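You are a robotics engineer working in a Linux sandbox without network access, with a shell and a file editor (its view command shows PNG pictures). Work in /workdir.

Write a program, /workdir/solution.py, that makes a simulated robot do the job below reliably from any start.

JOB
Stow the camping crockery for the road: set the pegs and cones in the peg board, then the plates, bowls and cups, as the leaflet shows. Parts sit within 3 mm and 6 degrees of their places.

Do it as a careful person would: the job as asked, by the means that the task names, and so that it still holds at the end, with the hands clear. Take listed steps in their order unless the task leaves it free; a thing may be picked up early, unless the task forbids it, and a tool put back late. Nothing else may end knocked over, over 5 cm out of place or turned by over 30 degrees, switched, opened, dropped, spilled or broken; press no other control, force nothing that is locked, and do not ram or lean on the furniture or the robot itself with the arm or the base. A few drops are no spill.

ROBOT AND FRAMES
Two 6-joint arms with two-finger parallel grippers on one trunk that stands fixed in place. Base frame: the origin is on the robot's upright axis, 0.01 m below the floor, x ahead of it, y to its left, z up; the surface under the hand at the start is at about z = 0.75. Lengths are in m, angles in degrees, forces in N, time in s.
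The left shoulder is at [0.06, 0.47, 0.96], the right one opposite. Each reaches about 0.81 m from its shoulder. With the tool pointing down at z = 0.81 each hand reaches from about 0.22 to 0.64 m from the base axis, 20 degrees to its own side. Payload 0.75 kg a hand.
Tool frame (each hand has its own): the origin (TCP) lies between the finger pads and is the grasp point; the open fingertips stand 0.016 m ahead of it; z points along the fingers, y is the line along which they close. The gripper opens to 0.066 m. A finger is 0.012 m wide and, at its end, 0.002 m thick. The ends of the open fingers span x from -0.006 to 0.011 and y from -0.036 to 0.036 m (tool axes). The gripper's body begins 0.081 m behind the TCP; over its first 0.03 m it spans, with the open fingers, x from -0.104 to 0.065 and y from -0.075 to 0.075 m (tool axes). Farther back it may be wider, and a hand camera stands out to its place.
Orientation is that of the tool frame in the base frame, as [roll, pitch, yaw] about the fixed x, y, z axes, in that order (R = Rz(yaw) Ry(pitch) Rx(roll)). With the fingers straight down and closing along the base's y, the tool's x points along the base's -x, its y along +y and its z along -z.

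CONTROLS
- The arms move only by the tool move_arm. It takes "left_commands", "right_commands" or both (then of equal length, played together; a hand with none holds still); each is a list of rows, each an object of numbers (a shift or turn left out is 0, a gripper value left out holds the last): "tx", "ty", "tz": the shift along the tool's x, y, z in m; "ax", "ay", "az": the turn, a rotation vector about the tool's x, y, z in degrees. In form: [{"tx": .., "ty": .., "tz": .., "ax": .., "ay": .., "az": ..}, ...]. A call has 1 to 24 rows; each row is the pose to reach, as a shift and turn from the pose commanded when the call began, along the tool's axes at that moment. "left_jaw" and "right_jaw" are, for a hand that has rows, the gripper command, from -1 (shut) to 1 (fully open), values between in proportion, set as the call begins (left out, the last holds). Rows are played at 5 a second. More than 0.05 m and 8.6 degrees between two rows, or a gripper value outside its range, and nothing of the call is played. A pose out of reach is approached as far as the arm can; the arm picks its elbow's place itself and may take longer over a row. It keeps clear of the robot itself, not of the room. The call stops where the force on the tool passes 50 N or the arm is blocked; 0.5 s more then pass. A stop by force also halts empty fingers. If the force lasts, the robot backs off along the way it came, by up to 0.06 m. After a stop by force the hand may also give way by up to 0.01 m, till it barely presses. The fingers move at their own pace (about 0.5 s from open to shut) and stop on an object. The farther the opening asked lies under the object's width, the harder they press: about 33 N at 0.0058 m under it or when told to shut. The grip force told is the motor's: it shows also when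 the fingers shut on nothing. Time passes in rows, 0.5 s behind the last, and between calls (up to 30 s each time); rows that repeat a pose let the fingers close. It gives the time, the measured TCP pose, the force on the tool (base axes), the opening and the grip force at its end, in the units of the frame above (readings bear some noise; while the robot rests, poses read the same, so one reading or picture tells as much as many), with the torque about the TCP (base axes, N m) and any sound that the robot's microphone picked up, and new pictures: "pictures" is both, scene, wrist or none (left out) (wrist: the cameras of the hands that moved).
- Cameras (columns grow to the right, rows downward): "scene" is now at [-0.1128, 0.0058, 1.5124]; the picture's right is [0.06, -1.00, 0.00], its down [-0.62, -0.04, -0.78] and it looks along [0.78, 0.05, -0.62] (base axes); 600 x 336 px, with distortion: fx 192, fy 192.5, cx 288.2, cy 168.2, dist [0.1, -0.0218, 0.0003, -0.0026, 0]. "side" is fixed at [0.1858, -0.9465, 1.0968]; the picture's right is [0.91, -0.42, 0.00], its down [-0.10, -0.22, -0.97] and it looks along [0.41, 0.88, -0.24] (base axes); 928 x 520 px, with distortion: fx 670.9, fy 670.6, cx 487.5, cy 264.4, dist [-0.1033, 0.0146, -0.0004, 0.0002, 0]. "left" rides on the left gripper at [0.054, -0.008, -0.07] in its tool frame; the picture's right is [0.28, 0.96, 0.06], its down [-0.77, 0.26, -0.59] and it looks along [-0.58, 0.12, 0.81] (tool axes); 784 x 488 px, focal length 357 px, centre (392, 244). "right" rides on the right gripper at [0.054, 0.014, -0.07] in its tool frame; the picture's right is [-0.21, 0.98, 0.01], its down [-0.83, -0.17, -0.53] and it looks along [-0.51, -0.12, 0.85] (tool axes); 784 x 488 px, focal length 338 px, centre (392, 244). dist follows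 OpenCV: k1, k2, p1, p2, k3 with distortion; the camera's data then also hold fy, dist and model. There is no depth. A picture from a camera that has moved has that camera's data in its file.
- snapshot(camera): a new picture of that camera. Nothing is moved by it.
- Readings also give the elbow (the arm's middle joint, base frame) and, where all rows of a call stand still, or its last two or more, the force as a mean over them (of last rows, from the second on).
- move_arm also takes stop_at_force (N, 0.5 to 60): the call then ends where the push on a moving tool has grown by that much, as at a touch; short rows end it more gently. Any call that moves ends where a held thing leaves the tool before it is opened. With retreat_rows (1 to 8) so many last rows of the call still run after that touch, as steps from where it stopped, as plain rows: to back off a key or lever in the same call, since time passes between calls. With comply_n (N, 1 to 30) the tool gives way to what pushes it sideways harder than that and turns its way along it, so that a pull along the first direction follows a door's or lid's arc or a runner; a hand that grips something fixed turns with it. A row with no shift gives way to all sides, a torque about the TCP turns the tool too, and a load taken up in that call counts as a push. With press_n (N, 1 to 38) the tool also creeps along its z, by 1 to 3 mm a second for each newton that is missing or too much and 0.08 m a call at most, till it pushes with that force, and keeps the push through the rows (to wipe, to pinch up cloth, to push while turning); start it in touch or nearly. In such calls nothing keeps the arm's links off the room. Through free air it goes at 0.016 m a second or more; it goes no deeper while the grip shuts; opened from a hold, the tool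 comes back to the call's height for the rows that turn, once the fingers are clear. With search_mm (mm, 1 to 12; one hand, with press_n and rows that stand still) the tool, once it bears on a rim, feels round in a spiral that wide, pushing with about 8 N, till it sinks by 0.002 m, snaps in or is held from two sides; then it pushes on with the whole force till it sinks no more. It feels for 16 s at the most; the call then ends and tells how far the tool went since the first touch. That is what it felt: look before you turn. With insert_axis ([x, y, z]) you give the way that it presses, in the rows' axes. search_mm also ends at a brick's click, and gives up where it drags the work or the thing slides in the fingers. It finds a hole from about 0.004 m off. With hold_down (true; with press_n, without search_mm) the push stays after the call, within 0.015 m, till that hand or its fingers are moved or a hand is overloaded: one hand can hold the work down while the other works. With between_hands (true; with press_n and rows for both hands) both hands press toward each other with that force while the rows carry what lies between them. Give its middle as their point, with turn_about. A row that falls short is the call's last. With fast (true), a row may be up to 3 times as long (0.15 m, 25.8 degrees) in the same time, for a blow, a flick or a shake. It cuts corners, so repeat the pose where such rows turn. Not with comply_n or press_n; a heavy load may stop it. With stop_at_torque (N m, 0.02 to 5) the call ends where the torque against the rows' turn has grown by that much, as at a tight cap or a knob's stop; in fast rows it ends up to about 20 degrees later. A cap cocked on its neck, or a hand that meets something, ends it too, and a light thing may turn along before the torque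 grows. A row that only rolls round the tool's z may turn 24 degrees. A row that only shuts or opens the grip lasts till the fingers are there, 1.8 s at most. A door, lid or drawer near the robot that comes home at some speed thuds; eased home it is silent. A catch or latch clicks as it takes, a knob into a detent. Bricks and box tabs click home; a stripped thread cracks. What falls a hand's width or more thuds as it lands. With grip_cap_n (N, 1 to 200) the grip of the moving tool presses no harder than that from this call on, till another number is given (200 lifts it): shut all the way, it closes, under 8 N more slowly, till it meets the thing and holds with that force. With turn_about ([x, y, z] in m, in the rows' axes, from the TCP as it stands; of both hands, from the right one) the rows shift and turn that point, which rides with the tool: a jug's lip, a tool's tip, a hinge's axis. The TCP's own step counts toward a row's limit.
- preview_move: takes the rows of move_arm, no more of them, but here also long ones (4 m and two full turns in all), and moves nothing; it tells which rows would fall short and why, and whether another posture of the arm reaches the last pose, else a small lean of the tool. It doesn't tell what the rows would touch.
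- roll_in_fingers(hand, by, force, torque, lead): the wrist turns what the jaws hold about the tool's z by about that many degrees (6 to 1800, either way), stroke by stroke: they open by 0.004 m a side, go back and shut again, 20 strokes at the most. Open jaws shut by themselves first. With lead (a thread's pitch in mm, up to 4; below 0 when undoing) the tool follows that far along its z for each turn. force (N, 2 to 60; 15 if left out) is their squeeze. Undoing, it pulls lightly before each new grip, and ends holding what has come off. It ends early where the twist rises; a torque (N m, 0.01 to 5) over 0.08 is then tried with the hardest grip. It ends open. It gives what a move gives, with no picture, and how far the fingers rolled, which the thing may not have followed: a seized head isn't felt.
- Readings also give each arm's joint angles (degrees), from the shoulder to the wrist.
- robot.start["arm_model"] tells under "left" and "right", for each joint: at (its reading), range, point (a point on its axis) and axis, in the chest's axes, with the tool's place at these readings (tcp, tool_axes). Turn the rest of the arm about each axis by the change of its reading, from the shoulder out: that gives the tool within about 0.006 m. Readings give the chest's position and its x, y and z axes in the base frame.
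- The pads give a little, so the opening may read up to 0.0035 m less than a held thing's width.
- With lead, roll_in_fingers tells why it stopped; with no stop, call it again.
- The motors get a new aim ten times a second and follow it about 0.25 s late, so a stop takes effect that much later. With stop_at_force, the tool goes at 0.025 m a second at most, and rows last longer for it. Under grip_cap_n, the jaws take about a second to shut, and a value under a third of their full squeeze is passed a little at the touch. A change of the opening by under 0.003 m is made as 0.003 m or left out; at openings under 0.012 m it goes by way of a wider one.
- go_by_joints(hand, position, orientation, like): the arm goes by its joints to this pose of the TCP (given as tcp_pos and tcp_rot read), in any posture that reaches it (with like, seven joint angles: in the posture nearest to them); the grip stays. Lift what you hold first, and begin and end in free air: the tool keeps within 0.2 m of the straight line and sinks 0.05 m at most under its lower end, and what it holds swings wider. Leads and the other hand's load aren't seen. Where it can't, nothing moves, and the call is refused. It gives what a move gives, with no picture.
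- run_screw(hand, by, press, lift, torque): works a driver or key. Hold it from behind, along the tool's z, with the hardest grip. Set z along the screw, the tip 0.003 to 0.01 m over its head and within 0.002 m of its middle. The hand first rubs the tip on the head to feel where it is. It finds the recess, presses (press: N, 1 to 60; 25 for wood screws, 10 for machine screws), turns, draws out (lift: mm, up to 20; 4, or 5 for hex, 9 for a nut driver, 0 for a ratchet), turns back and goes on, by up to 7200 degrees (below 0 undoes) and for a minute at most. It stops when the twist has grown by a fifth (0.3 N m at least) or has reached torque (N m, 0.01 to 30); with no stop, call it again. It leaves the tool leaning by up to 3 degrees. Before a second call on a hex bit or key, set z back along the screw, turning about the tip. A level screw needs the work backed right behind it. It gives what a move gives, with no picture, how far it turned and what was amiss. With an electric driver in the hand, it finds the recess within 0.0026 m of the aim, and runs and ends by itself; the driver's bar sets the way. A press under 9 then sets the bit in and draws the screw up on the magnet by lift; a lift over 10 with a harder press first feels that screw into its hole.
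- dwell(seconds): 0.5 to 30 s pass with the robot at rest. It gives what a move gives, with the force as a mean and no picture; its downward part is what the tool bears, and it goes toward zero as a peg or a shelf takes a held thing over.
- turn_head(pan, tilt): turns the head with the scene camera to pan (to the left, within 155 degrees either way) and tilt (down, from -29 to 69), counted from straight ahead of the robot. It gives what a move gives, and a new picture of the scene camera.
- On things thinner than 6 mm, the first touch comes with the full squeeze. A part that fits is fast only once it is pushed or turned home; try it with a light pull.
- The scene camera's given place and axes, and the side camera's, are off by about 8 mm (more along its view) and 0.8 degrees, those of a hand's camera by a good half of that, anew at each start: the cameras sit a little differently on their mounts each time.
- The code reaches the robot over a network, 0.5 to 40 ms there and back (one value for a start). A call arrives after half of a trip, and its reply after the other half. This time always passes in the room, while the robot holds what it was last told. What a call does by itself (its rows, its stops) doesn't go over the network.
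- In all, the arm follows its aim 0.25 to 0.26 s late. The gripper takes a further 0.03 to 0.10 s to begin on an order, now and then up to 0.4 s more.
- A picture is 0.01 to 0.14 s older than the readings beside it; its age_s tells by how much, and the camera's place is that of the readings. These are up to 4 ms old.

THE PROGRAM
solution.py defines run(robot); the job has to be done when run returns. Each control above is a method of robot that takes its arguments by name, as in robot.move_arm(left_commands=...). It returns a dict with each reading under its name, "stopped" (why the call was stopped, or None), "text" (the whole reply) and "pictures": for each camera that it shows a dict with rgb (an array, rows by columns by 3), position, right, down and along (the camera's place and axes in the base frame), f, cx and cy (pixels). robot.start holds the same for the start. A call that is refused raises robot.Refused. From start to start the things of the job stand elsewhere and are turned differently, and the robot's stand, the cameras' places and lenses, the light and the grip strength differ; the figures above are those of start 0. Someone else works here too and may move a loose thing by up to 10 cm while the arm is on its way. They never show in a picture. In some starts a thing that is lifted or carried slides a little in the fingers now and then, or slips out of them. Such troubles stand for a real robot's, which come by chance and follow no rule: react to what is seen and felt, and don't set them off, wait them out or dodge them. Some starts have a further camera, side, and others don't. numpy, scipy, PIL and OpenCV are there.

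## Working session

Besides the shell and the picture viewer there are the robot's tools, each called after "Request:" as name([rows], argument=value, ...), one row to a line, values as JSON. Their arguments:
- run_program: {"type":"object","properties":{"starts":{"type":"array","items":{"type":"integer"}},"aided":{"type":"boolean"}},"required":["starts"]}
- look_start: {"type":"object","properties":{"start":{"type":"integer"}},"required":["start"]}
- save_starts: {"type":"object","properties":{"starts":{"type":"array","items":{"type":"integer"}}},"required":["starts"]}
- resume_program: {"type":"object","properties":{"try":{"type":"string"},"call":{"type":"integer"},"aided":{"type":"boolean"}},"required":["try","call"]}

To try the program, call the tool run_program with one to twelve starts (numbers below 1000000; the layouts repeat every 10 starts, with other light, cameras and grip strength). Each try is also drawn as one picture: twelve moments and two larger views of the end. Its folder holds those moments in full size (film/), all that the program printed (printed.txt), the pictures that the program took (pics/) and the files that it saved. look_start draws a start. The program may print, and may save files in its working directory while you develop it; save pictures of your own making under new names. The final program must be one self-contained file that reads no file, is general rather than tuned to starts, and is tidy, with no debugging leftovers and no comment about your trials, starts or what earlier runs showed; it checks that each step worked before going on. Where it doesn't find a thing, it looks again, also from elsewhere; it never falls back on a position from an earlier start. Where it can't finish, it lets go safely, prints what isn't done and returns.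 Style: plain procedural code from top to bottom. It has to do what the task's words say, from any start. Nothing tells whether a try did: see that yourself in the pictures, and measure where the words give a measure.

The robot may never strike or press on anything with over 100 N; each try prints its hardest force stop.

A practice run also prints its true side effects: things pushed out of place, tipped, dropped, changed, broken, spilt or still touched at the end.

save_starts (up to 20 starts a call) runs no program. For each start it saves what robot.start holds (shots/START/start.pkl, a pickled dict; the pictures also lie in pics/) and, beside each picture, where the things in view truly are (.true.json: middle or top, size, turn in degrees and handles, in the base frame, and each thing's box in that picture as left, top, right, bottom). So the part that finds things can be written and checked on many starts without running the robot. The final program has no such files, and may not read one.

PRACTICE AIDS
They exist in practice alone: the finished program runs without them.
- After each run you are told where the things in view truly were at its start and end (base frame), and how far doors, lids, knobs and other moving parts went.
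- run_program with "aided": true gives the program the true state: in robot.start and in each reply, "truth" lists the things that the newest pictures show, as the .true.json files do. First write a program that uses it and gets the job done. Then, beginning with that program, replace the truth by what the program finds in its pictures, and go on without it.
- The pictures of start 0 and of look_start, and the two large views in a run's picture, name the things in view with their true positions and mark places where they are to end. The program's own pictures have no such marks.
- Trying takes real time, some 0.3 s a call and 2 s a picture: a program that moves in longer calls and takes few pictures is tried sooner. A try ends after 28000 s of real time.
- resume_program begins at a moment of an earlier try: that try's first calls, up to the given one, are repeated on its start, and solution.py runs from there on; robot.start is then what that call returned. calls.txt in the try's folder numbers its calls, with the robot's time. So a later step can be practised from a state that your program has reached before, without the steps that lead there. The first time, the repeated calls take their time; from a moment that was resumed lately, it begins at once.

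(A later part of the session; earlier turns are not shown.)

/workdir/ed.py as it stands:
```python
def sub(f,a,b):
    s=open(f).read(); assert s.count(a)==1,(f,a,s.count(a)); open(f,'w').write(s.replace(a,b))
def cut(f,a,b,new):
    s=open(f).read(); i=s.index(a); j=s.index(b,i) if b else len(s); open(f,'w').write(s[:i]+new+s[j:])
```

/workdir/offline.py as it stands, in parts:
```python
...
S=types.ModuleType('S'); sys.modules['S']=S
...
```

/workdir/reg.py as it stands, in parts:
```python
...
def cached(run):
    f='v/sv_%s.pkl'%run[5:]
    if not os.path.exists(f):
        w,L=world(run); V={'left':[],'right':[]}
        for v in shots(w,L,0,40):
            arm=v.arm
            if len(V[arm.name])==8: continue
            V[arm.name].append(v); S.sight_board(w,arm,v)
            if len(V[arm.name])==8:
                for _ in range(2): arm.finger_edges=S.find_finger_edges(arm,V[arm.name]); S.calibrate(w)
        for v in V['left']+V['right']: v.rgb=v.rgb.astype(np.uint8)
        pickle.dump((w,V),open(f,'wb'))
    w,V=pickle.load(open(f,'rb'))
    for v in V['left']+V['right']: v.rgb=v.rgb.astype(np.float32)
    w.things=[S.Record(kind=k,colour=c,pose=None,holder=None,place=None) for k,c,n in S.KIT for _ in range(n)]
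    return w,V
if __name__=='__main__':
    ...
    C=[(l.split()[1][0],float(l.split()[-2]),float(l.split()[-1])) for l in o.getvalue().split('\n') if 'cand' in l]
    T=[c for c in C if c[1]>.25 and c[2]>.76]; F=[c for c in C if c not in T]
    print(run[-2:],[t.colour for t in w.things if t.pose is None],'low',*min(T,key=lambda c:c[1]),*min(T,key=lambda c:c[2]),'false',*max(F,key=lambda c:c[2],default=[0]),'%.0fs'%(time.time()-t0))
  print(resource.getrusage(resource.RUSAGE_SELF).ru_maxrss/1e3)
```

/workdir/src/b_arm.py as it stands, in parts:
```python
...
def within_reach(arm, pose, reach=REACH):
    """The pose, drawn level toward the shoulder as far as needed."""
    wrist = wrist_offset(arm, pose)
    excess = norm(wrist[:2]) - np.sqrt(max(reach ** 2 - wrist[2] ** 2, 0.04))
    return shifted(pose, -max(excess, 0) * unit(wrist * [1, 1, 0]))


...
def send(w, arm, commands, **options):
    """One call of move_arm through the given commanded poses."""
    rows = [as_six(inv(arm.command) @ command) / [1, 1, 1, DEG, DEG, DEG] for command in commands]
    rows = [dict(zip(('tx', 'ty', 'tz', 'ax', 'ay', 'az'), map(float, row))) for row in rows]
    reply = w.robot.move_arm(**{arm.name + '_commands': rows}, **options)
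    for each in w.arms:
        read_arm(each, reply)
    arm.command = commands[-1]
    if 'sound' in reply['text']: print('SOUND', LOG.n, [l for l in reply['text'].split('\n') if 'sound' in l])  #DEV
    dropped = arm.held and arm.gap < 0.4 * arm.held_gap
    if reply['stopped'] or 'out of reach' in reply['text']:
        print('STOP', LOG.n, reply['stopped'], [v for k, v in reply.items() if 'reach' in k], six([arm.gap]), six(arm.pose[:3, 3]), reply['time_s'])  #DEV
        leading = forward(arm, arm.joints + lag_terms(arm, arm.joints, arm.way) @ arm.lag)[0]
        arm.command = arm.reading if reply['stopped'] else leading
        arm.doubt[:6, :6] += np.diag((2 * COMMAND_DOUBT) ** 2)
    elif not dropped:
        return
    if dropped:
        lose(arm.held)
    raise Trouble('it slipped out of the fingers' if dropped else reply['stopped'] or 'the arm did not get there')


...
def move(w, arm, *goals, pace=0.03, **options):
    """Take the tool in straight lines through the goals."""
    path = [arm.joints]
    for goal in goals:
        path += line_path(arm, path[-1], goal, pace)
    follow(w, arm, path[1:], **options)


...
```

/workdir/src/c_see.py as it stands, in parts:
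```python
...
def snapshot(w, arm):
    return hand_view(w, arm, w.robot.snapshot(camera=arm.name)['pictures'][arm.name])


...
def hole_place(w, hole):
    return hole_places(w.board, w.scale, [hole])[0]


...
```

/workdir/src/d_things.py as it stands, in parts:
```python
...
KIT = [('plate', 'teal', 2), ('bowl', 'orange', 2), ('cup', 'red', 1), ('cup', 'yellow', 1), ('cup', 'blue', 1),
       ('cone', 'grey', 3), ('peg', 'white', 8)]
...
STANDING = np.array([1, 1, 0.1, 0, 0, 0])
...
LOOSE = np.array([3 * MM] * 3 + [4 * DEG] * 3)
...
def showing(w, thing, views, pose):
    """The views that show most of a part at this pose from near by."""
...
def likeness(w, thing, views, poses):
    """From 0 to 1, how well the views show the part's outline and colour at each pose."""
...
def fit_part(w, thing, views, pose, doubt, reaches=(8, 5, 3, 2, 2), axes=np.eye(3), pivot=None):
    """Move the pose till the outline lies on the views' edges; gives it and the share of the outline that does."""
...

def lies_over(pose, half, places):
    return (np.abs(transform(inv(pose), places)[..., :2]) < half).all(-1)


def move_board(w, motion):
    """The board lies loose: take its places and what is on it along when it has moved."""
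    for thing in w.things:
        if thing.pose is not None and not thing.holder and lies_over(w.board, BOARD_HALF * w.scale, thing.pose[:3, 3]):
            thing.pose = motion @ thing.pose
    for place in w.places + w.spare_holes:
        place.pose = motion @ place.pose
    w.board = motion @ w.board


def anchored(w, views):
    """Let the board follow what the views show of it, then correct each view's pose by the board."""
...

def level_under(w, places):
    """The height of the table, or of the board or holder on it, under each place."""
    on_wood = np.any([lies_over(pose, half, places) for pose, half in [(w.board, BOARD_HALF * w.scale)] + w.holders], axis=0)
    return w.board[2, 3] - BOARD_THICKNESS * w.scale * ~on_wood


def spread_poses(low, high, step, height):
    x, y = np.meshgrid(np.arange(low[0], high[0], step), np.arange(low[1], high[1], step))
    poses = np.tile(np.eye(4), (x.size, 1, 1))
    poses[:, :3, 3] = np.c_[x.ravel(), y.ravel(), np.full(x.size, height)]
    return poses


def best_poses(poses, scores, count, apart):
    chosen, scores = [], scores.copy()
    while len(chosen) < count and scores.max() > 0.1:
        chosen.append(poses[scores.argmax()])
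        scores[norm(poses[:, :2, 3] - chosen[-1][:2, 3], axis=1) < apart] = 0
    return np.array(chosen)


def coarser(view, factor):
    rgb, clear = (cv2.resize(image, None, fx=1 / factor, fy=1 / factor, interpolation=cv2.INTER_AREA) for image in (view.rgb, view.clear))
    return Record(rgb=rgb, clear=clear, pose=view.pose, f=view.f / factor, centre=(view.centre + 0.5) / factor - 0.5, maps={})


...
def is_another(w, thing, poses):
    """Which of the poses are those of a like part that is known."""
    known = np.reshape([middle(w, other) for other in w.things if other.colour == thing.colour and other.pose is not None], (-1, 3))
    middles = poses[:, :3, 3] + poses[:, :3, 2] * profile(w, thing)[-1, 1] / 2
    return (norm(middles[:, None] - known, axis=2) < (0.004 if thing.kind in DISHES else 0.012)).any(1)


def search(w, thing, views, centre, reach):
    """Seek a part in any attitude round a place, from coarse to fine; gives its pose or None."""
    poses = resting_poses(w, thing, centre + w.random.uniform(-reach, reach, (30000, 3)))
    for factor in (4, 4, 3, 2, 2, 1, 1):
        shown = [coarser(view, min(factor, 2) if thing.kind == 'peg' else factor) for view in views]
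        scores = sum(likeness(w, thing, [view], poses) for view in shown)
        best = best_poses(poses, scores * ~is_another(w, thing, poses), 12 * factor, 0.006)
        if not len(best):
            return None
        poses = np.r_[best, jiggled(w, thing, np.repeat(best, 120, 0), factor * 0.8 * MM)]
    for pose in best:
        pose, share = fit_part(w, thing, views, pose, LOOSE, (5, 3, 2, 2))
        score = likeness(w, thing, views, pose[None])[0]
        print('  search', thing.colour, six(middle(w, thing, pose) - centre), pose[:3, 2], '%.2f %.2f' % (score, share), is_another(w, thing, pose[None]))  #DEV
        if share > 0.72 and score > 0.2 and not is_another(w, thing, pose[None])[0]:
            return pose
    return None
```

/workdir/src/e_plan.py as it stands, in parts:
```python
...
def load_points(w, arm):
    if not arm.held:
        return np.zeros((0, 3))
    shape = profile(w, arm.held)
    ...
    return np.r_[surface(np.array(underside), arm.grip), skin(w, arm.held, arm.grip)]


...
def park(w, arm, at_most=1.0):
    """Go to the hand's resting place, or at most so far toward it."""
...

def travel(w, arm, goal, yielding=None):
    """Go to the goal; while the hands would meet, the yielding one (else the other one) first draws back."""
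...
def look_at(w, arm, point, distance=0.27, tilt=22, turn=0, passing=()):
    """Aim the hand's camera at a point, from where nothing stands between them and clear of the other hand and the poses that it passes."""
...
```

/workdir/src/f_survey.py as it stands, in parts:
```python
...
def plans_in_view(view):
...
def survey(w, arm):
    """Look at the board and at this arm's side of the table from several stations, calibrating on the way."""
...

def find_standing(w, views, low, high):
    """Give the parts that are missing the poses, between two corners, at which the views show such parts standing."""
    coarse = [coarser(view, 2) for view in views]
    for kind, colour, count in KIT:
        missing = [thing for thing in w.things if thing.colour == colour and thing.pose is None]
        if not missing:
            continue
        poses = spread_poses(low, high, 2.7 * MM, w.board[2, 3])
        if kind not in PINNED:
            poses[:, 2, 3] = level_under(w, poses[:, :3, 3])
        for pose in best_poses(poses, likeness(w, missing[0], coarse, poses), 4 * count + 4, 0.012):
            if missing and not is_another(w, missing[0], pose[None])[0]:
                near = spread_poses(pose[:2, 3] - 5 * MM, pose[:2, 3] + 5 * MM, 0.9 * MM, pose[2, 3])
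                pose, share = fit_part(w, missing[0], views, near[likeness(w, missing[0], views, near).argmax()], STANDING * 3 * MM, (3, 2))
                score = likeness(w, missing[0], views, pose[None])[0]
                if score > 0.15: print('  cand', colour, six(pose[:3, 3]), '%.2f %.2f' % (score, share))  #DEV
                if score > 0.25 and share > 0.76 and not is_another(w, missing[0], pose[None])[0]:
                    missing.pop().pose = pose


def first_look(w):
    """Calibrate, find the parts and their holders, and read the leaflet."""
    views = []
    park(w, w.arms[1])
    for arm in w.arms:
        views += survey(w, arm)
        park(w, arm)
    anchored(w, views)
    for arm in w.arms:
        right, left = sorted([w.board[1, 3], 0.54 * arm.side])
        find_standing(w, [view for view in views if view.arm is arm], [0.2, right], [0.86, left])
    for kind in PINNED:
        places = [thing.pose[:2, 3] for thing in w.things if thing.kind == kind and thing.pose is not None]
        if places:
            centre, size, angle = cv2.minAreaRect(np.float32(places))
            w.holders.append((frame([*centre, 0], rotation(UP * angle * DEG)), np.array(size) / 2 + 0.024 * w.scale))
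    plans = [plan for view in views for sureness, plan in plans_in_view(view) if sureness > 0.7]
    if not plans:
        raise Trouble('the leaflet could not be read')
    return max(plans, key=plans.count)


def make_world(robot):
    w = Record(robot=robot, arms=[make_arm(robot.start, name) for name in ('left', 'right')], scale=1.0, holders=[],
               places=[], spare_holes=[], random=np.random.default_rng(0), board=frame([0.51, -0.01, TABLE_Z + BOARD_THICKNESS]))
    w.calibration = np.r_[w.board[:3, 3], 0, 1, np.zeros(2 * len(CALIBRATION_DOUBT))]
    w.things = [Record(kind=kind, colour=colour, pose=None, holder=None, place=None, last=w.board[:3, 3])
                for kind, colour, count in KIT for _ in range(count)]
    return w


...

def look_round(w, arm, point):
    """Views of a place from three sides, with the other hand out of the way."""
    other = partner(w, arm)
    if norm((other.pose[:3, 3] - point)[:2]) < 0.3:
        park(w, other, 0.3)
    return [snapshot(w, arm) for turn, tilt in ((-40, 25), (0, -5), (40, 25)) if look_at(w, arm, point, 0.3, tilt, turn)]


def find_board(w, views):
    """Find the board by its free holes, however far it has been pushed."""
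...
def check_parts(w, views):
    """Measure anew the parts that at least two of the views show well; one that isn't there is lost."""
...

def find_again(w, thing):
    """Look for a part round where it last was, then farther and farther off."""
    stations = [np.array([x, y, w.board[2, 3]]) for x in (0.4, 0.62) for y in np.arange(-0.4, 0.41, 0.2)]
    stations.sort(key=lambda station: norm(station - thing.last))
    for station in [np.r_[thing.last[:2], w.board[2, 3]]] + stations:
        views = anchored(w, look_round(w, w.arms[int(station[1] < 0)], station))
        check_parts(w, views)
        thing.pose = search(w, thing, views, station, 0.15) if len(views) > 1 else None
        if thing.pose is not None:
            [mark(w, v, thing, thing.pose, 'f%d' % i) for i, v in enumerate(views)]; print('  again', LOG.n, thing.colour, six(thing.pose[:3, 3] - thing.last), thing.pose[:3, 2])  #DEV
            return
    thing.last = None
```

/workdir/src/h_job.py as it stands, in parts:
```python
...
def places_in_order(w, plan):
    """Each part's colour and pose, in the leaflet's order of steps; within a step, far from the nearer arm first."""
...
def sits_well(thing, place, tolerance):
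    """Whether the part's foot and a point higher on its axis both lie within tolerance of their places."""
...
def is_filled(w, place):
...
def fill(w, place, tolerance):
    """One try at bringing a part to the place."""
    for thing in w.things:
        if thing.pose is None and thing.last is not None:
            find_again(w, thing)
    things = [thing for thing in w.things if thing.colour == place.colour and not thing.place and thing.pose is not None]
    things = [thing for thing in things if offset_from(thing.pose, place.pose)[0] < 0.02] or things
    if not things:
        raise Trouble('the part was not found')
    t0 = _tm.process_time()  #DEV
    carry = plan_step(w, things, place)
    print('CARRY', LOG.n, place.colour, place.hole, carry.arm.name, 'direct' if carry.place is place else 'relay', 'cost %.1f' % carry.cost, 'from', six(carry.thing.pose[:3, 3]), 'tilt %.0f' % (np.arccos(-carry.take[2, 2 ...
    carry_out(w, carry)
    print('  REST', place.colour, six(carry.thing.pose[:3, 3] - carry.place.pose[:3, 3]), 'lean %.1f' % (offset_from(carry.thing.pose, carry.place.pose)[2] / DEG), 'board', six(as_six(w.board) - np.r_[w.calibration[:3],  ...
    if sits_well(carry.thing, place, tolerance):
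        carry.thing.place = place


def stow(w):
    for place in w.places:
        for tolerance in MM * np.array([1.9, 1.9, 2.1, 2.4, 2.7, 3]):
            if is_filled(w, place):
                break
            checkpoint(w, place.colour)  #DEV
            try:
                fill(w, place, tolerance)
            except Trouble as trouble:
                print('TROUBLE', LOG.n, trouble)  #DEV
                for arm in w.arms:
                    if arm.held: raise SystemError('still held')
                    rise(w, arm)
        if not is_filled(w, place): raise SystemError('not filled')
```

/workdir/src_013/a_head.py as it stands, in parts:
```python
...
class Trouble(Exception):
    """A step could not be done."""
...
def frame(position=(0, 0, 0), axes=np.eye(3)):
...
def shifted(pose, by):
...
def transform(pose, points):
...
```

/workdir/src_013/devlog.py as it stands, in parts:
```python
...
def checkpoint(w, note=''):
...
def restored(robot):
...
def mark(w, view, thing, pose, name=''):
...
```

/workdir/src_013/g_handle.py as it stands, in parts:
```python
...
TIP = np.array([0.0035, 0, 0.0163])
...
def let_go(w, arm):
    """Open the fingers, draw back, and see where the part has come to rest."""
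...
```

View /workdir/v/a.png

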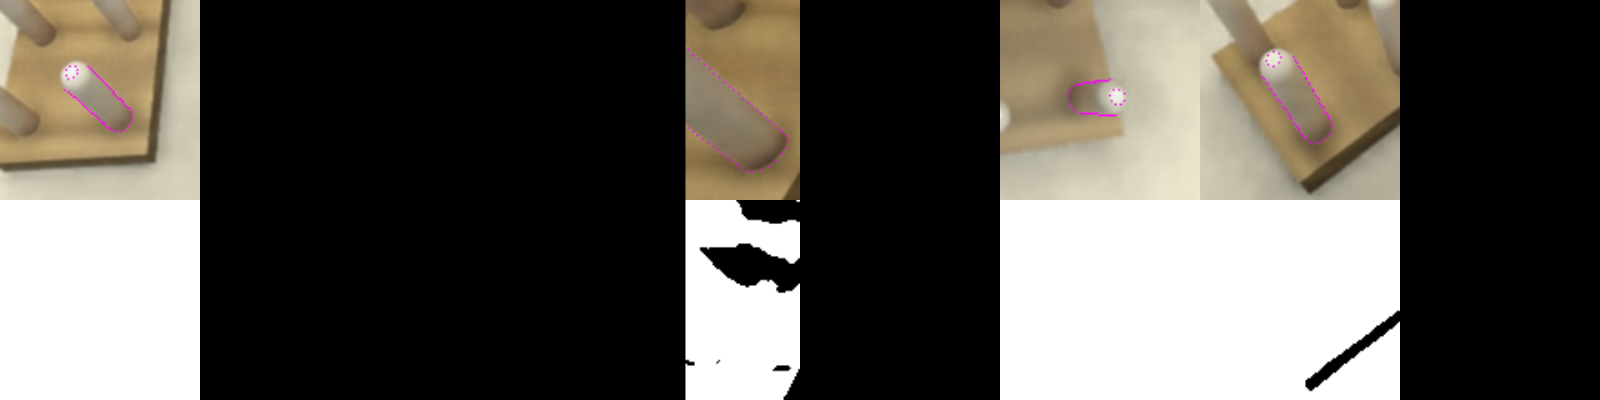

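```bash
cd /workdir && cat > e1.py <<'E'
from ed import sub, cut
f='src/f_survey.py'
cut(f,'def find_standing','def make_world','''def find_standing(w, views, low, high):
    """Give the parts that are missing the poses, between two corners, at which the views show such parts standing."""
    for kind, colour, count in KIT:
        missing = [thing for thing in w.things if thing.colour == colour and thing.pose is None]
        if not missing:
            continue
        poses = spread_poses(low, high, 60000, w.board[2, 3])
        if kind not in PINNED:
            poses[:, 2, 3] = level_under(w, poses[:, :3, 3])
        for pose in best_poses(poses, likeness(w, missing[0], views, poses), 4 * count + 4, 0.012):
            if missing and not is_another(w, missing[0], pose[None])[0]:
                thing = min(missing, key=lambda each: norm(each.last - pose[:3, 3]))
                near = spread_poses(pose[:2, 3] - 3 * MM, pose[:2, 3] + 3 * MM, 64, pose[2, 3])
                thing.pose = confirmed(w, thing, views, near[likeness(w, thing, views, near).argmax()], STANDING * 3 * MM)
                missing = [each for each in missing if each.pose is None]
                if kind in PINNED and thing.pose is not None:
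                    w.sockets.append(thing.pose[:2, 3])


def read_leaflet(w, views):
    """Which hole each colour belongs at; the leaflet stands behind the board."""
    for y in (0.2, -0.2, 0.05, -0.05, 0.35, -0.35, 0):
        plans = [plan for view in views for sureness, plan in plans_in_view(view) if sureness > 0.7]
        if plans:
            return max(plans, key=plans.count)
        arm = w.arms[y < 0]
        views = [snapshot(w, arm) for far in (0.3, 0.42) if look_at(w, arm, transform(w.board, np.array([0.24, y, 0.04])), far, 44)]
    raise Trouble('the leaflet could not be read')


def first_look(w):
    """Calibrate, find the parts and read the leaflet."""
    views = []
    park(w, w.arms[1])
    for arm in w.arms:
        views += survey(w, arm)
        park(w, arm)
    anchored(w, views)
    for arm in w.arms:
        right, left = sorted([w.board[1, 3], 0.54 * arm.side])
        find_standing(w, [coarser(view, 1) for view in views if view.arm is arm], [0.2, right], [0.72, left])
    return read_leaflet(w, views)


''')
sub(f,"scale=1.0, holders=[],","scale=1.0, sockets=[],")
sub(f,"place=None, last=w.board[:3, 3])","place=None, last=None, sought=False)")
sub(f,"thing = min(missing, key=lambda each: norm(each.last - pose[:3, 3]))","thing = min(missing, key=lambda each: norm(likely_place(w, each) - pose[:3, 3]))")
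sub(f,"def find_standing(",'''def likely_place(w, thing):
    """Where a missing part last was, or else where its likes are."""
    likes = [other.pose[:3, 3] for other in w.things if other.kind == thing.kind and other.pose is not None]
    return np.mean(likes or [w.board[:3, 3]], axis=0) if thing.last is None else thing.last


def find_standing(''')
cut(f,'def find_again',None,'''def find_again(w, thing):
    """Look for a part where it is likely to be, then farther and farther off."""
    likely = np.r_[likely_place(w, thing)[:2], w.board[2, 3]]
    stations = [np.array([x, y, w.board[2, 3]]) for x in (0.4, 0.62) for y in np.arange(-0.4, 0.41, 0.2)]
    for station in sorted([likely] + stations, key=lambda each: norm(each - likely)):
        views = anchored(w, look_round(w, w.arms[int(station[1] < 0)], station))
        check_parts(w, views)
        find_standing(w, views, station[:2] - 0.15, station[:2] + 0.15)
        if thing.pose is None:
            thing.pose = search(w, thing, views, station, 0.15)
        if thing.pose is not None:
            [mark(w, v, thing, thing.pose, 'f%d' % i) for i, v in enumerate(views)]; print('  again', LOG.n, thing.colour, six(thing.pose[:3, 3] - likely), thing.pose[:3, 2])  #DEV
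            return
    thing.sought = True
''')
f='src/d_things.py'
cut(f,'def level_under','def best_poses','''def level_under(w, places):
    """The height of the table, or of the board or a holder on it, under each place."""
    on_holder = (norm(places[:, None, :2] - np.reshape(w.sockets, (-1, 2)), axis=2) < 0.034).any(1)
    return w.board[2, 3] - BOARD_THICKNESS * w.scale * ~(on_holder | lies_over(w.board, BOARD_HALF * w.scale, places))


def spread_poses(low, high, count, height):
    """About count upright poses, spread evenly between two corners."""
    step = np.sqrt(np.subtract(high, low).prod() / count)
    x, y = np.meshgrid(np.arange(low[0], high[0], step), np.arange(low[1], high[1], step))
    poses = np.tile(np.eye(4), (x.size, 1, 1))
    poses[:, :3, 3] = np.c_[x.ravel(), y.ravel(), np.full(x.size, height)]
    return poses


''')
sub(f,'''def lies_over(pose, half, places):
    return (np.abs(transform(inv(pose), places)[..., :2]) < half).all(-1)''','''def over_board(w, places):
    return (np.abs(transform(inv(w.board), places)[..., :2]) < BOARD_HALF * w.scale).all(-1)''')
sub(f,"lies_over(w.board, BOARD_HALF * w.scale, thing.pose[:3, 3])","over_board(w, thing.pose[:3, 3])")
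sub(f,"lies_over(w.board, BOARD_HALF * w.scale, places)","over_board(w, places)")
sub(f,'def search(','''def confirmed(w, thing, views, pose, doubt):
    """The pose near this one at which at least two views clearly show the part, or None."""
    pose, share = fit_part(w, thing, views, pose, doubt, (4, 3, 2, 2))
    score = likeness(w, thing, views, pose[None])[0]
    if share + score > 0.95: print('  cand', thing.colour, six(pose[:3, 3]), pose[:3, 2], len(showing(w, thing, views, pose)), '%.2f %.2f' % (score, share))  #DEV
    clear = share > 0.74 and share + score > 1.14 and len(showing(w, thing, views, pose)) > 1
    return pose if clear and not is_another(w, thing, pose[None])[0] else None


def search(''')
cut(f,'''    for pose in best:
        pose, share = fit_part(w, thing, views, pose, LOOSE''',None,'''    fits = (confirmed(w, thing, views, pose, LOOSE) for pose in best)
    return next((pose for pose in fits if pose is not None), None)
''')
sub(f,"scores = sum(likeness(w, thing, [view], poses) for view in shown)","scores = sum(likeness(w, thing, [view], poses) for view in shown)")
f='src/h_job.py'
sub(f,"thing.pose is None and thing.last is not None","thing.pose is None and not thing.sought")
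s=open('reg.py').read()
s=s.replace("place=None)","place=None,last=None,sought=False)").replace("    return w,V","    w.sockets=[]\n    return w,V").replace("[.86,l]","[.72,l]").replace("c[1]>.25 and c[2]>.76","c[1]+c[2]>1.14 and c[2]>.74").replace("key=lambda c:c[1])","key=lambda c:c[1]+c[2])").replace("key=lambda c:c[2],default","key=lambda c:c[1]+c[2],default")
open('reg.py','w').write(s)
sub('offline.py','holders=[]','sockets=[]')
E
python3 e1.py && python3 reg.py '014*' '013*'
```

```text
t1 ['orange'] low t 0.52 0.92 t 0.6 0.91 false 0 14s
11 ['teal', 'orange'] low t 0.52 0.85 t 0.59 0.83 false t 0.4 0.6 13s
12 ['teal', 'orange'] low o 0.53 0.77 o 0.53 0.77 false t 0.55 0.74 14s
17 ['teal', 'orange', 'blue'] low w 0.46 0.94 o 0.68 0.79 false 0 14s
19 ['teal', 'orange'] low w 0.54 0.94 t 0.68 0.94 false w 0.42 0.63 15s
t7 ['teal', 'orange', 'blue'] low w 0.63 0.97 t 0.7 0.93 false t 0.44 0.55 13s
t9 ['teal', 'orange'] low w 0.53 0.9 w 0.53 0.9 false t 0.46 0.58 15s
20 ['teal', 'orange'] low t 0.62 0.79 t 0.62 0.79 false o 0.61 0.66 14s
21 ['orange'] low w 0.57 0.96 t 0.69 0.91 false 0 11s
22 ['teal', 'orange'] low w 0.37 0.97 w 0.55 0.89 false o 0.52 0.55 13s
23 ['orange', 'blue'] low w 0.36 0.88 w 0.51 0.88 false w 0.29 0.75 14s
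24 ['orange'] low w 0.41 0.93 w 0.54 0.85 false w 0.42 0.6 12s
25 ['orange'] low w 0.42 0.83 w 0.42 0.83 false w 0.43 0.59 10s
26 ['orange', 'blue'] low w 0.55 0.96 t 0.75 0.94 false 0 13s
27 ['teal', 'orange', 'blue'] low t 0.69 0.89 t 0.69 0.89 false t 0.46 0.55 15s
28 ['teal', 'orange', 'orange'] low b 0.53 0.96 o 0.73 0.86 false o 0.63 0.65 15s
29 ['orange'] low w 0.64 0.97 t 0.69 0.93 false 0 14s
420.88
```

```bash
cd /workdir && grep -n "def confirmed" -A 24 src/d_things.py | head -40 && cat > e2.py <<'E'
from ed import sub, cut
f='src/d_things.py'
sub(f,'''def confirmed(w, thing, views, pose, doubt):
    """The pose near this one at which at least two views clearly show the part, or None."""''','''def confirmed(w, thing, views, pose, doubt):
    """The pose near this one at which the views clearly show the part, or None."""''')
sub(f,'''    clear = share > 0.74 and share + score > 1.14 and len(showing(w, thing, views, pose)) > 1
    return pose if clear and not is_another(w, thing, pose[None])[0] else None''','''    return pose if share > 0.74 and share + score > 1.14 and not is_another(w, thing, pose[None])[0] else None''')
sub(f,"return next((pose for pose in fits if pose is not None), None)","return next((pose for pose in fits if pose is not None and len(showing(w, thing, views, pose)) > 1), None)")
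E
python3 e2.py && python3 reg.py '014*' '013*'
```

```text
308:def confirmed(w, thing, views, pose, doubt):
309-    """The pose near this one at which at least two views clearly show the part, or None."""
310-    pose, share = fit_part(w, thing, views, pose, doubt, (4, 3, 2, 2))
311-    score = likeness(w, thing, views, pose[None])[0]
312-    if share + score > 0.95: print('  cand', thing.colour, six(pose[:3, 3]), pose[:3, 2], len(showing(w, thing, views, pose)), '%.2f %.2f' % (score, share))  #DEV
313-    clear = share > 0.74 and share + score > 1.14 and len(showing(w, thing, views, pose)) > 1
314-    return pose if clear and not is_another(w, thing, pose[None])[0] else None
315-
316-
317-def search(w, thing, views, centre, reach):
318-    """Seek a part in any attitude round a place, from coarse to fine; gives its pose or None."""
319-    poses = resting_poses(w, thing, centre + w.random.uniform(-reach, reach, (30000, 3)))
320-    for factor in (4, 4, 3, 2, 2, 1, 1):
321-        shown = [coarser(view, min(factor, 2) if thing.kind == 'peg' else factor) for view in views]
322-        scores = sum(likeness(w, thing, [view], poses) for view in shown)
323-        best = best_poses(poses, scores * ~is_another(w, thing, poses), 12 * factor, 0.006)
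324-        if not len(best):
325-            return None
326-        poses = np.r_[best, jiggled(w, thing, np.repeat(best, 120, 0), factor * 0.8 * MM)]
327-    fits = (confirmed(w, thing, views, pose, LOOSE) for pose in best)
328-    return next((pose for pose in fits if pose is not None), None)
t1 ['orange'] low t 0.52 0.92 t 0.6 0.91 false 0 15s
11 ['orange'] low t 0.52 0.85 t 0.59 0.83 false 0 13s
12 [] low w 0.55 0.88 w 0.55 0.88 false 0 13s
17 ['teal', 'orange'] low w 0.46 0.94 o 0.68 0.79 false 0 14s
19 ['orange'] low w 0.54 0.94 t 0.68 0.94 false w 0.42 0.63 15s
t7 ['teal', 'orange'] low w 0.63 0.97 t 0.7 0.93 false t 0.44 0.55 13s
t9 ['orange'] low w 0.53 0.9 w 0.53 0.9 false 0 14s
20 ['orange'] low w 0.51 0.94 t 0.66 0.9 false o 0.61 0.66 14s
21 ['orange'] low w 0.57 0.96 t 0.69 0.91 false 0 11s
22 [] low w 0.37 0.97 w 0.55 0.89 false w 0.34 0.66 12s
23 ['orange'] low w 0.36 0.88 w 0.51 0.88 false w 0.29 0.75 13s
24 ['orange'] low w 0.41 0.93 w 0.54 0.85 false w 0.42 0.6 12s
25 ['orange'] low w 0.42 0.83 w 0.42 0.83 false w 0.43 0.59 10s
26 ['orange'] low w 0.55 0.96 t 0.75 0.94 false 0 13s
27 ['teal', 'orange'] low t 0.69 0.89 t 0.69 0.89 false t 0.46 0.55 14s
28 ['orange'] low b 0.53 0.96 t 0.76 0.93 false o 0.63 0.65 14s
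29 ['orange'] low w 0.64 0.97 t 0.69 0.93 false 0 14s
421.648
```

```bash
cd /workdir && grep -h 'CARRY.*\(orange\|teal\)' runs/014_start2[0145]/out.txt runs/013_start{7,17}/out.txt | sed 's/.*\(orange\|teal\).*from/\1/; s/tilt.*//' | tr -s ' ' | tr '\n' ' '; cat > an28.py <<'E'
from reg import *
with contextlib.redirect_stdout(io.StringIO()):
    w,V=cached('runs/014_start'+sys.argv[1])
    for a in V: S.anchored(w,V[a])
t=w.things[2]
for arm in w.arms:
    Vs=V[arm.name]; r,l=sorted([w.board[1,3],.54*arm.side])
    P=S.spread_poses([.2,r],[.72,l],60000,w.board[2,3]); P[:,2,3]=S.level_under(w,P[:,:3,3]); A=S.likeness(w,t,Vs,P)
    print([(*(p[:2,3]*1000).astype(int).tolist(),round(float(S.likeness(w,t,Vs,p[None])[0]),2)) for p in S.best_poses(P,A,12,.012)])
E
python3 an28.py 21
```

```text
teal [678.3 286.2 751.4]  teal [507. 368.5 751.3]  teal [521.9 50.8 777.9]  teal [523.6 46.4 776.7]  orange [ 670.9 -296.3 751. ]  orange [ 735.2 -425.7 751. ]  teal [677.2 207.4 745.4]  teal [501.4 329.2 745.6]  orange [ 636.5 -324.3 745.4]  orange [ 774.2 -434.6 745.7]  orange [ 520.5 -146.4 775.7]  teal [378.7 350. 750.3]  teal [578.4 40.7 768.2]  teal [599.7 244.8 750.4]  teal [574. 43.3 774.3]  orange [ 677.2 -279.5 750.2]  orange [ 733.8 -414.7 750.3]  teal [407.7 391.1 748.9]  teal [655.7 294.5 749. ]  teal [738.5 349.6 748.8]  orange [ 752.7 -357.6 748.6]  orange [ 698.5 -237.1 748.5]  teal [735.8 258. 738.5]  teal [774.1 322. 738.3]  teal [735.3 258.2 738.2]  teal [522.7 365.2 738.2]  orange [ 662.7 -290. 738. ]  orange [ 780.3 -391.8 738.1]  orange [ 536.6 -112.5 766.6]  []
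[(636, -324, 0.68), (624, -324, 0.27), (468, -402, 0.2), (634, -312, 0.2), (624, -336, 0.19), (647, -316, 0.19), (622, -312, 0.19), (641, -336, 0.17), (460, -412, 0.13), (651, -328, 0.12), (456, -400, 0.1)]
```

```bash
cd /workdir && sed -i 's/\[0.72, left\]/[0.85, left]/; s/4 \* count + 4, 0.012/5 * count + 3, 0.012/' src/f_survey.py && sed -i 's/\[.72,l\]/[.85,l]/' reg.py && python3 reg.py '014*' '013*' | cut -c1-70
```

```text
t1 [] low t 0.52 0.92 o 0.63 0.9 false 0 14s
11 [] low t 0.52 0.85 t 0.59 0.83 false 0 13s
12 [] low w 0.48 0.97 o 0.56 0.89 false w 0.46 0.68 13s
17 [] low w 0.46 0.94 o 0.67 0.89 false 0 14s
19 [] low w 0.54 0.94 o 0.61 0.87 false g 0.27 0.71 13s
t7 [] low o 0.52 0.86 o 0.52 0.86 false 0 12s
t9 [] low w 0.52 0.95 t 0.71 0.93 false w 0.44 0.71 13s
20 [] low w 0.52 0.91 o 0.62 0.85 false 0 12s
21 [] low o 0.55 0.92 t 0.69 0.91 false g 0.24 0.76 11s
22 [] low w 0.37 0.97 w 0.55 0.89 false w 0.41 0.66 12s
23 [] low w 0.36 0.88 o 0.63 0.82 false 0 12s
24 [] low w 0.41 0.93 w 0.54 0.85 false w 0.42 0.63 11s
25 [] low w 0.42 0.83 w 0.42 0.83 false w 0.43 0.6 10s
26 [] low w 0.55 0.97 o 0.71 0.91 false w 0.43 0.61 12s
27 [] low t 0.69 0.89 t 0.69 0.89 false 0 13s
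28 [] low b 0.53 0.96 t 0.76 0.93 false 0 14s
29 [] low w 0.63 0.94 o 0.65 0.92 false 0 14s
417.676
```

```bash
cd /workdir && cat > e3.py <<'E'
from ed import sub, cut
sub('src/d_things.py',"share > 0.74 and share + score > 1.14","share > 0.77 and share + score > 1.16")
f='src/h_job.py'
cut(f,'def stow(w):',None,'''def describe(place):
    kind = next(kind for kind, colour, _ in KIT if colour == place.colour)
    return f'the {place.colour} {kind} at column {place.hole[0] + 1}, row {place.hole[1] + 1}'


def free_hands(w):
    """After a failed step, put down what is held and get both hands up."""
    for arm, step in product(w.arms, (put_down, let_go, rise)):
        try:
            if arm.held or step is rise:
                step(w, arm)
        except Trouble as trouble:
            print(f'Freeing the {arm.name} hand: {trouble}.')


def stow(w):
    """Fill the places in their order, and go no further than one that cannot be filled."""
    for place in w.places:
        for tolerance in MM * np.array([1.9, 1.9, 2.1, 2.3, 2.5, 2.7, 2.9, 3]):
            try:
                if not is_filled(w, place):
                    checkpoint(w, place.colour)  #DEV
                    fill(w, place, tolerance)
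            except Trouble as trouble:
                print('TROUBLE', LOG.n, end=' ')  #DEV
                print(f'Stowing {describe(place)}: {trouble}.')
                free_hands(w)
        if not is_filled(w, place):
            raise Trouble(f'{describe(place)} could not be stowed')


def inspect(w):
    """Look over the board from both sides; a part that a second look also finds off its place has to be stowed again."""
    checkpoint(w, 'end')  #DEV
    for arm in w.arms:
        check_parts(w, find_board(w, look_round(w, arm, hole_place(w, (2.5 - 1.2 * arm.side, 1.3)))))
    for thing in w.things:
        if thing.place and not sits_well(thing, thing.place, 3 * MM):
            print('DOUBT', thing.colour)  #DEV
            check_parts(w, anchored(w, look_round(w, nearer_arm(w, thing.pose[:3, 3]), thing.pose[:3, 3], 0.24)))
        if thing.place and not sits_well(thing, thing.place, 3 * MM):
            thing.place = None


def run(robot):
    w = make_world(robot)
    if 'STATE' in globals(): w = restored(robot)  #DEV
    try:
        if not w.places:  #DEV_IF
            w.places = places_in_order(w, first_look(w))
            w.spare_holes = [Record(pose=frame(hole_place(w, (col, 0)))) for col in (2, 3, 1, 4)]
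            print([(p.colour[0], *p.hole) for p in w.places[11:]], [t.colour for t in w.things if t.pose is None])  #DEV
            print('board', w.calibration[:5] * [1000, 1000, 1000, 1 / DEG, 100], 'cost', w.fit.cost, len(w.fit.fun))  #DEV
        for _ in range(3):
            stow(w)
            inspect(w)
            if all(thing.place for thing in w.things):
                break
    except Trouble as trouble:
        print(f'Stopped: {trouble}.')
    free_hands(w)
    for arm in w.arms:
        try:
            park(w, arm)
        except Trouble as trouble:
            print(f'Drawing back the {arm.name} hand: {trouble}.')
    left_over = [describe(place) for place in w.places if not is_filled(w, place)] if w.places else ['everything']
    print('Not stowed: ' + '; '.join(left_over) + '.' if left_over else 'Everything is stowed.')
''')
sub(f,'''    if not things:
        raise Trouble('the part was not found')
''','''    if not things:
        raise Trouble('the part was not found')
    if sits_well(things[0], place, tolerance):
        things[0].place = place
        return
''')
f='src/f_survey.py'
sub(f,'''def look_round(w, arm, point):''','''def nearer_arm(w, point):
    return w.arms[int(point[1] < 0)]


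def look_round(w, arm, point, distance=0.3):''')
sub(f,"look_at(w, arm, point, 0.3, tilt, turn)","look_at(w, arm, point, distance, tilt, turn)")
sub(f,"w.arms[int(station[1] < 0)]","nearer_arm(w, station)")
f='src/g_handle.py'
sub(f,'''def carry_out(w, carry):''','''def put_down(w, arm):
    """Lower a part that cannot be set in any place to where it was taken from."""
    rise(w, arm)
    travel(w, arm, within_reach(arm, shifted(arm.taken_at, 0.04 * UP), REACH - MM))
    points = transform(arm.pose, np.r_[load_points(w, arm), [TIP]])
    move(w, arm, shifted(arm.pose, -UP * min(0.04, (points[:, 2] - level_under(w, points)).min())), pace=0.004, free=False)


def carry_out(w, carry):''')
cut(f,'''    else:
        travel(w, arm, within_reach(arm, shifted(carry.held''',None,'''    else:
        put_down(w, arm)
    let_go(w, arm)
''')
sub(f,"arm.held, arm.grip, arm.held_gap, thing.holder = thing, grip, arm.gap, arm","arm.held, arm.grip, arm.held_gap, arm.taken_at, thing.holder = thing, grip, arm.gap, arm.pose, arm")
f='src/b_arm.py'
sub(f,'''    reply = w.robot.move_arm(**{arm.name + '_commands': rows}, **options)
''','''    try:
        reply = w.robot.move_arm(**{arm.name + '_commands': rows}, **options)
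    except w.robot.Refused as refusal:
        raise Trouble(f'a move was refused ({refusal})') from None
''')
E
python3 e3.py && ./build.sh && wc -l solution.py
```

```text
1678 solution.py
```

Request:
run_program(starts=[23,26,27,28,29,31,32,37])

```text
start 23: the program ran to its end; ended at 941 s after 676 calls; force stops 0; side effects: none; picture: runs/019_start23/film.png
truly, at the start (base frame, m): peg board middle [0.551, 0.032, 0.759], turned -89.0 degrees; crockery peg middle [0.384, 0.283, 0.792], turned -84.0 degrees; crockery peg middle [0.388, 0.241, 0.792], turned -84.0 degrees; crockery peg middle [0.425, 0.287, 0.792], turned -84.0 degrees; crockery peg middle [0.43, 0.246, 0.792], turned -84.0 degrees; crockery peg middle [0.467, 0.292, 0.792], turned -84.0 degrees; crockery peg middle [0.471, 0.25, 0.792], turned -84.0 degrees; crockery peg middle [0.508, 0.296, 0.792], turned -84.0 degrees; crockery peg middle [0.513, 0.255, 0.792], turned -84.0 degrees; cup cone middle [0.461, -0.215, 0.778], turned -84.0 degrees; camping cup middle [0.636, -0.331, 0.782], turned -85.0 degrees; cup cone middle [0.53, -0.207, 0.778], turned -84.0 degrees; camping cup middle [0.333, -0.197, 0.782], turned -113.0 degrees; cup cone middle [0.6, -0.2, 0.778], turned -84.0 degrees; camping cup middle [0.545, -0.318, 0.782], turned -99.0 degrees; camping plate middle [0.397, 0.41, 0.761], turned -102.0 degrees
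truly, at the end (base frame, m): peg board middle [0.558, 0.031, 0.759], turned -90.0 degrees; crockery peg middle [0.637, 0.057, 0.792], turned -90.0 degrees; crockery peg middle [0.534, 0.159, 0.792], turned -82.0 degrees; crockery peg middle [0.636, 0.159, 0.792], turned -85.0 degrees; crockery peg middle [0.638, -0.045, 0.792], turned -111.0 degrees; crockery peg middle [0.535, 0.057, 0.792], turned -100.0 degrees; crockery peg middle [0.535, -0.046, 0.792], turned -104.0 degrees; crockery peg middle [0.586, 0.006, 0.792], turned -95.0 degrees; crockery peg middle [0.587, -0.097, 0.792], turned -120.0 degrees; cup cone middle [0.484, 0.108, 0.778], turned -63.0 degrees; camping cup middle [0.483, 0.109, 0.8], turned -115.0 degrees; cup cone middle [0.484, 0.006, 0.778], turned -72.0 degrees; camping cup middle [0.484, 0.005, 0.8], turned -109.0 degrees; cup cone middle [0.485, -0.097, 0.778], turned -70.0 degrees; camping cup middle [0.485, -0.097, 0.8], turned -76.0 degrees; camping plate middle [0.586, 0.108, 0.779], turned -9.0 degrees
Everything is stowed.
real time 1004 cpu 79

start 26: the program ran to its end; ended at 912 s after 641 calls; force stops 0; side effects: none; picture: runs/019_start26/film.png
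truly, at the start (base frame, m): peg board middle [0.553, -0.026, 0.751], turned -88.0 degrees; crockery peg middle [0.389, 0.254, 0.785], turned -102.0 degrees; crockery peg middle [0.38, 0.212, 0.785], turned -102.0 degrees; crockery peg middle [0.431, 0.245, 0.785], turned -102.0 degrees; crockery peg middle [0.422, 0.203, 0.785], turned -102.0 degrees; crockery peg middle [0.472, 0.235, 0.785], turned -102.0 degrees; crockery peg middle [0.463, 0.194, 0.785], turned -102.0 degrees; crockery peg middle [0.514, 0.226, 0.785], turned -102.0 degrees; crockery peg middle [0.505, 0.184, 0.785], turned -102.0 degrees; cup cone middle [0.402, -0.271, 0.77], turned -81.0 degrees; camping cup middle [0.61, -0.409, 0.774], turned -123.0 degrees; cup cone middle [0.472, -0.261, 0.77], turned -81.0 degrees; camping cup middle [0.35, -0.355, 0.774], turned -86.0 degrees; cup cone middle [0.542, -0.25, 0.77], turned -81.0 degrees; camping cup middle [0.505, -0.377, 0.774], turned -101.0 degrees; camping plate middle [0.542, 0.368, 0.753], turned -102.0 degrees
truly, at the end (base frame, m): peg board middle [0.552, -0.026, 0.751], turned -88.0 degrees; crockery peg middle [0.633, 0.002, 0.785], turned -109.0 degrees; crockery peg middle [0.585, -0.155, 0.785], turned -130.0 degrees; crockery peg middle [0.629, 0.107, 0.785], turned -104.0 degrees; crockery peg middle [0.531, -0.105, 0.785], turned -117.0 degrees; crockery peg middle [0.528, -0.001, 0.785], turned -119.0 degrees; crockery peg middle [0.525, 0.104, 0.785], turned -106.0 degrees; crockery peg middle [0.636, -0.101, 0.785], turned -133.0 degrees; crockery peg middle [0.582, -0.051, 0.785], turned -131.0 degrees; cup cone middle [0.478, -0.054, 0.77], turned -67.0 degrees; camping cup middle [0.475, 0.051, 0.792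], turned -77.0 degrees; cup cone middle [0.475, 0.05, 0.77], turned -57.0 degrees; camping cup middle [0.479, -0.054, 0.792], turned -62.0 degrees; cup cone middle [0.481, -0.158, 0.77], turned -72.0 degrees; camping cup middle [0.482, -0.157, 0.792], turned -76.0 degrees; camping plate middle [0.579, 0.053, 0.777], turned -163.0 degrees
Everything is stowed.
real time 906 cpu 67

start 27: the program ran to its end; ended at 972 s after 706 calls; force stops 0; side effects: none; picture: runs/019_start27/film.png
truly, at the start (base frame, m): 
truly, at the end (base frame, m): peg board middle [0.517, -0.027, 0.748], turned -95.0 degrees; crockery peg middle [0.606, -0.006, 0.784], turned -98.0 degrees; crockery peg middle [0.616, 0.105, 0.784], turned -86.0 degrees; crockery peg middle [0.495, 0.003, 0.784], turned -106.0 degrees; crockery peg middle [0.546, -0.057, 0.784], turned -98.0 degrees; crockery peg middle [0.504, 0.115, 0.784], turned -99.0 degrees; crockery peg middle [0.536, -0.168, 0.784], turned -128.0 degrees; crockery peg middle [0.596, -0.118, 0.784], turned -136.0 degrees; crockery peg middle [0.485, -0.108, 0.784], turned -113.0 degrees; cup cone middle [0.425, -0.159, 0.769], turned -85.0 degrees; camping cup middle [0.444, 0.064, 0.793], turned -57.0 degrees; cup cone middle [0.444, 0.064, 0.769], turned -67.0 degrees; camping cup middle [0.436, -0.048, 0.793], turned -76.0 degrees; cup cone middle [0.434, -0.047, 0.769], turned -68.0 degrees; camping cup middle [0.425, -0.158, 0.793], turned 108.0 degrees; camping plate middle [0.555, 0.055, 0.776], turned -95.0 degrees
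Everything is stowed.
real time 1061 cpu 79

start 28: the program ran to its end; ended at 843 s after 556 calls; force stops 0; side effects: none; picture: runs/019_start28/film.png
truly, at the start (base frame, m): peg board middle [0.468, -0.038, 0.757], turned -91.0 degrees; crockery peg middle [0.388, 0.231, 0.791], turned -97.0 degrees; crockery peg middle [0.382, 0.187, 0.791], turned -97.0 degrees; crockery peg middle [0.431, 0.225, 0.791], turned -97.0 degrees; crockery peg middle [0.426, 0.182, 0.791], turned -97.0 degrees; crockery peg middle [0.474, 0.219, 0.791], turned -97.0 degrees; crockery peg middle [0.469, 0.176, 0.791], turned -97.0 degrees; crockery peg middle [0.518, 0.214, 0.791], turned -97.0 degrees; crockery peg middle [0.512, 0.171, 0.791], turned -97.0 degrees; cup cone middle [0.403, -0.268, 0.776], turned -99.0 degrees; camping cup middle [0.472, -0.393, 0.78], turned -75.0 degrees; cup cone middle [0.475, -0.279, 0.776], turned -99.0 degrees; camping cup middle [0.574, -0.405, 0.78], turned -108.0 degrees; cup cone middle [0.547, -0.29, 0.776], turned -99.0 degrees; camping cup middle [0.31, -0.305, 0.78], turned -103.0 degrees; camping plate middle [0.453, 0.351, 0.759], turned -110.0 degrees
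truly, at the end (base frame, m): peg board middle [0.47, -0.038, 0.757], turned -91.0 degrees; crockery peg middle [0.553, -0.013, 0.791], turned -105.0 degrees; crockery peg middle [0.447, -0.011, 0.791], turned -108.0 degrees; crockery peg middle [0.555, 0.094, 0.791], turned -100.0 degrees; crockery peg middle [0.448, 0.095, 0.791], turned -102.0 degrees; crockery peg middle [0.552, -0.119, 0.791], turned -139.0 degrees; crockery peg middle [0.498, -0.172, 0.791], turned -136.0 degrees; crockery peg middle [0.499, -0.065, 0.791], turned -112.0 degrees; crockery peg middle [0.445, -0.118, 0.791], turned -118.0 degrees; cup cone middle [0.392, -0.17, 0.776], turned -86.0 degrees; camping cup middle [0.396, 0.044, 0.799], turned -28.0 degrees; cup cone middle [0.394, 0.043, 0.776], turned -73.0 degrees; camping cup middle [0.393, -0.064, 0.799], turned -64.0 degrees; cup cone middle [0.393, -0.063, 0.776], turned -69.0 degrees; camping cup middle [0.393, -0.171, 0.799], turned -95.0 degrees; camping plate middle [0.501, 0.04, 0.783], turned -59.0 degrees
Everything is stowed.
real time 841 cpu 68

start 29: the program ran to its end; ended at 1051 s after 738 calls; force stops 0; side effects: none; picture: runs/019_start29/film.png
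truly, at the start (base frame, m): 
truly, at the end (base frame, m): peg board middle [0.534, -0.073, 0.751], turned -98.0 degrees; crockery peg middle [0.633, 0.046, 0.785], turned -96.0 degrees; crockery peg middle [0.618, -0.058, 0.785], turned -119.0 degrees; crockery peg middle [0.514, -0.044, 0.785], turned -112.0 degrees; crockery peg middle [0.604, -0.162, 0.785], turned -122.0 degrees; crockery peg middle [0.528, 0.06, 0.785], turned -105.0 degrees; crockery peg middle [0.559, -0.103, 0.785], turned -123.0 degrees; crockery peg middle [0.544, -0.207, 0.785], turned -137.0 degrees; crockery peg middle [0.5, -0.148, 0.785], turned -125.0 degrees; cup cone middle [0.469, 0.016, 0.771], turned -86.0 degrees; camping cup middle [0.469, 0.015, 0.793], turned -30.0 degrees; cup cone middle [0.44, -0.193, 0.771], turned -122.0 degrees; camping cup middle [0.455, -0.088, 0.793], turned -89.0 degrees; cup cone middle [0.455, -0.089, 0.771], turned -75.0 degrees; camping cup middle [0.441, -0.193, 0.793], turned -85.0 degrees; camping plate middle [0.574, 0.001, 0.772], turned 81.0 degrees
Everything is stowed.
real time 1065 cpu 75

start 31: the program ran to its end; ended at 938 s after 684 calls; force stops 0; side effects: none; picture: runs/019_start31/film.png
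truly, at the start (base frame, m): 
truly, at the end (base frame, m): peg board middle [0.506, -0.053, 0.757], turned -96.0 degrees; crockery peg middle [0.599, -0.035, 0.794], turned -104.0 degrees; crockery peg middle [0.484, -0.022, 0.794], turned -108.0 degrees; crockery peg middle [0.611, 0.081, 0.794], turned -102.0 degrees; crockery peg middle [0.586, -0.149, 0.794], turned -134.0 degrees; crockery peg middle [0.535, -0.086, 0.794], turned -112.0 degrees; crockery peg middle [0.522, -0.2, 0.794], turned -138.0 degrees; crockery peg middle [0.496, 0.093, 0.794], turned -113.0 degrees; crockery peg middle [0.471, -0.137, 0.794], turned -122.0 degrees; cup cone middle [0.419, -0.073, 0.778], turned -77.0 degrees; camping cup middle [0.432, 0.043, 0.803], turned -38.0 degrees; cup cone middle [0.407, -0.188, 0.778], turned -82.0 degrees; camping cup middle [0.421, -0.074, 0.803], turned -50.0 degrees; cup cone middle [0.432, 0.043, 0.778], turned -62.0 degrees; camping cup middle [0.408, -0.187, 0.803], turned -61.0 degrees; camping plate middle [0.547, 0.029, 0.779], turned -172.0 degrees
Everything is stowed.
real time 1033 cpu 73

start 32: the program ran to its end; ended at 977 s after 704 calls; force stops 0; side effects: none; picture: runs/019_start32/film.png
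truly, at the start (base frame, m): 
truly, at the end (base frame, m): peg board middle [0.512, -0.046, 0.75], turned -94.0 degrees; crockery peg middle [0.611, 0.089, 0.786], turned -94.0 degrees; crockery peg middle [0.602, -0.024, 0.786], turned -126.0 degrees; crockery peg middle [0.489, -0.016, 0.786], turned -111.0 degrees; crockery peg middle [0.593, -0.137, 0.786], turned -131.0 degrees; crockery peg middle [0.497, 0.098, 0.786], turned -106.0 degrees; crockery peg middle [0.541, -0.076, 0.786], turned -116.0 degrees; crockery peg middle [0.532, -0.19, 0.786], turned -141.0 degrees; crockery peg middle [0.48, -0.129, 0.786], turned -118.0 degrees; cup cone middle [0.437, 0.046, 0.771], turned -75.0 degrees; camping cup middle [0.436, 0.047, 0.795], turned -52.0 degrees; cup cone middle [0.428, -0.067, 0.771], turned -76.0 degrees; camping cup middle [0.428, -0.067, 0.795], turned -41.0 degrees; cup cone middle [0.419, -0.181, 0.771], turned -87.0 degrees; camping cup middle [0.42, -0.181, 0.795], turned -75.0 degrees; camping plate middle [0.55, 0.037, 0.779], turned -173.0 degrees
Everything is stowed.
real time 1021 cpu 76

start 37: the program ran to its end; ended at 928 s after 666 calls; force stops 0; side effects: none; picture: runs/019_start37/film.png
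truly, at the start (base frame, m): 
truly, at the end (base frame, m): peg board middle [0.517, -0.028, 0.748], turned -95.0 degrees; crockery peg middle [0.606, -0.008, 0.784], turned -98.0 degrees; crockery peg middle [0.616, 0.104, 0.784], turned -86.0 degrees; crockery peg middle [0.495, 0.002, 0.784], turned -107.0 degrees; crockery peg middle [0.546, -0.059, 0.784], turned -90.0 degrees; crockery peg middle [0.504, 0.114, 0.784], turned -101.0 degrees; crockery peg middle [0.537, -0.17, 0.784], turned -129.0 degrees; crockery peg middle [0.597, -0.119, 0.784], turned -134.0 degrees; crockery peg middle [0.486, -0.11, 0.784], turned -114.0 degrees; cup cone middle [0.425, -0.16, 0.769], turned -86.0 degrees; camping cup middle [0.444, 0.064, 0.793], turned -56.0 degrees; cup cone middle [0.444, 0.063, 0.769], turned -67.0 degrees; camping cup middle [0.435, -0.049, 0.793], turned -76.0 degrees; cup cone middle [0.435, -0.049, 0.769], turned -68.0 degrees; camping cup middle [0.427, -0.16, 0.793], turned -61.0 degrees; camping plate middle [0.555, 0.054, 0.776], turned -95.0 degrees
Everything is stowed.
real time 982 cpu 72
```

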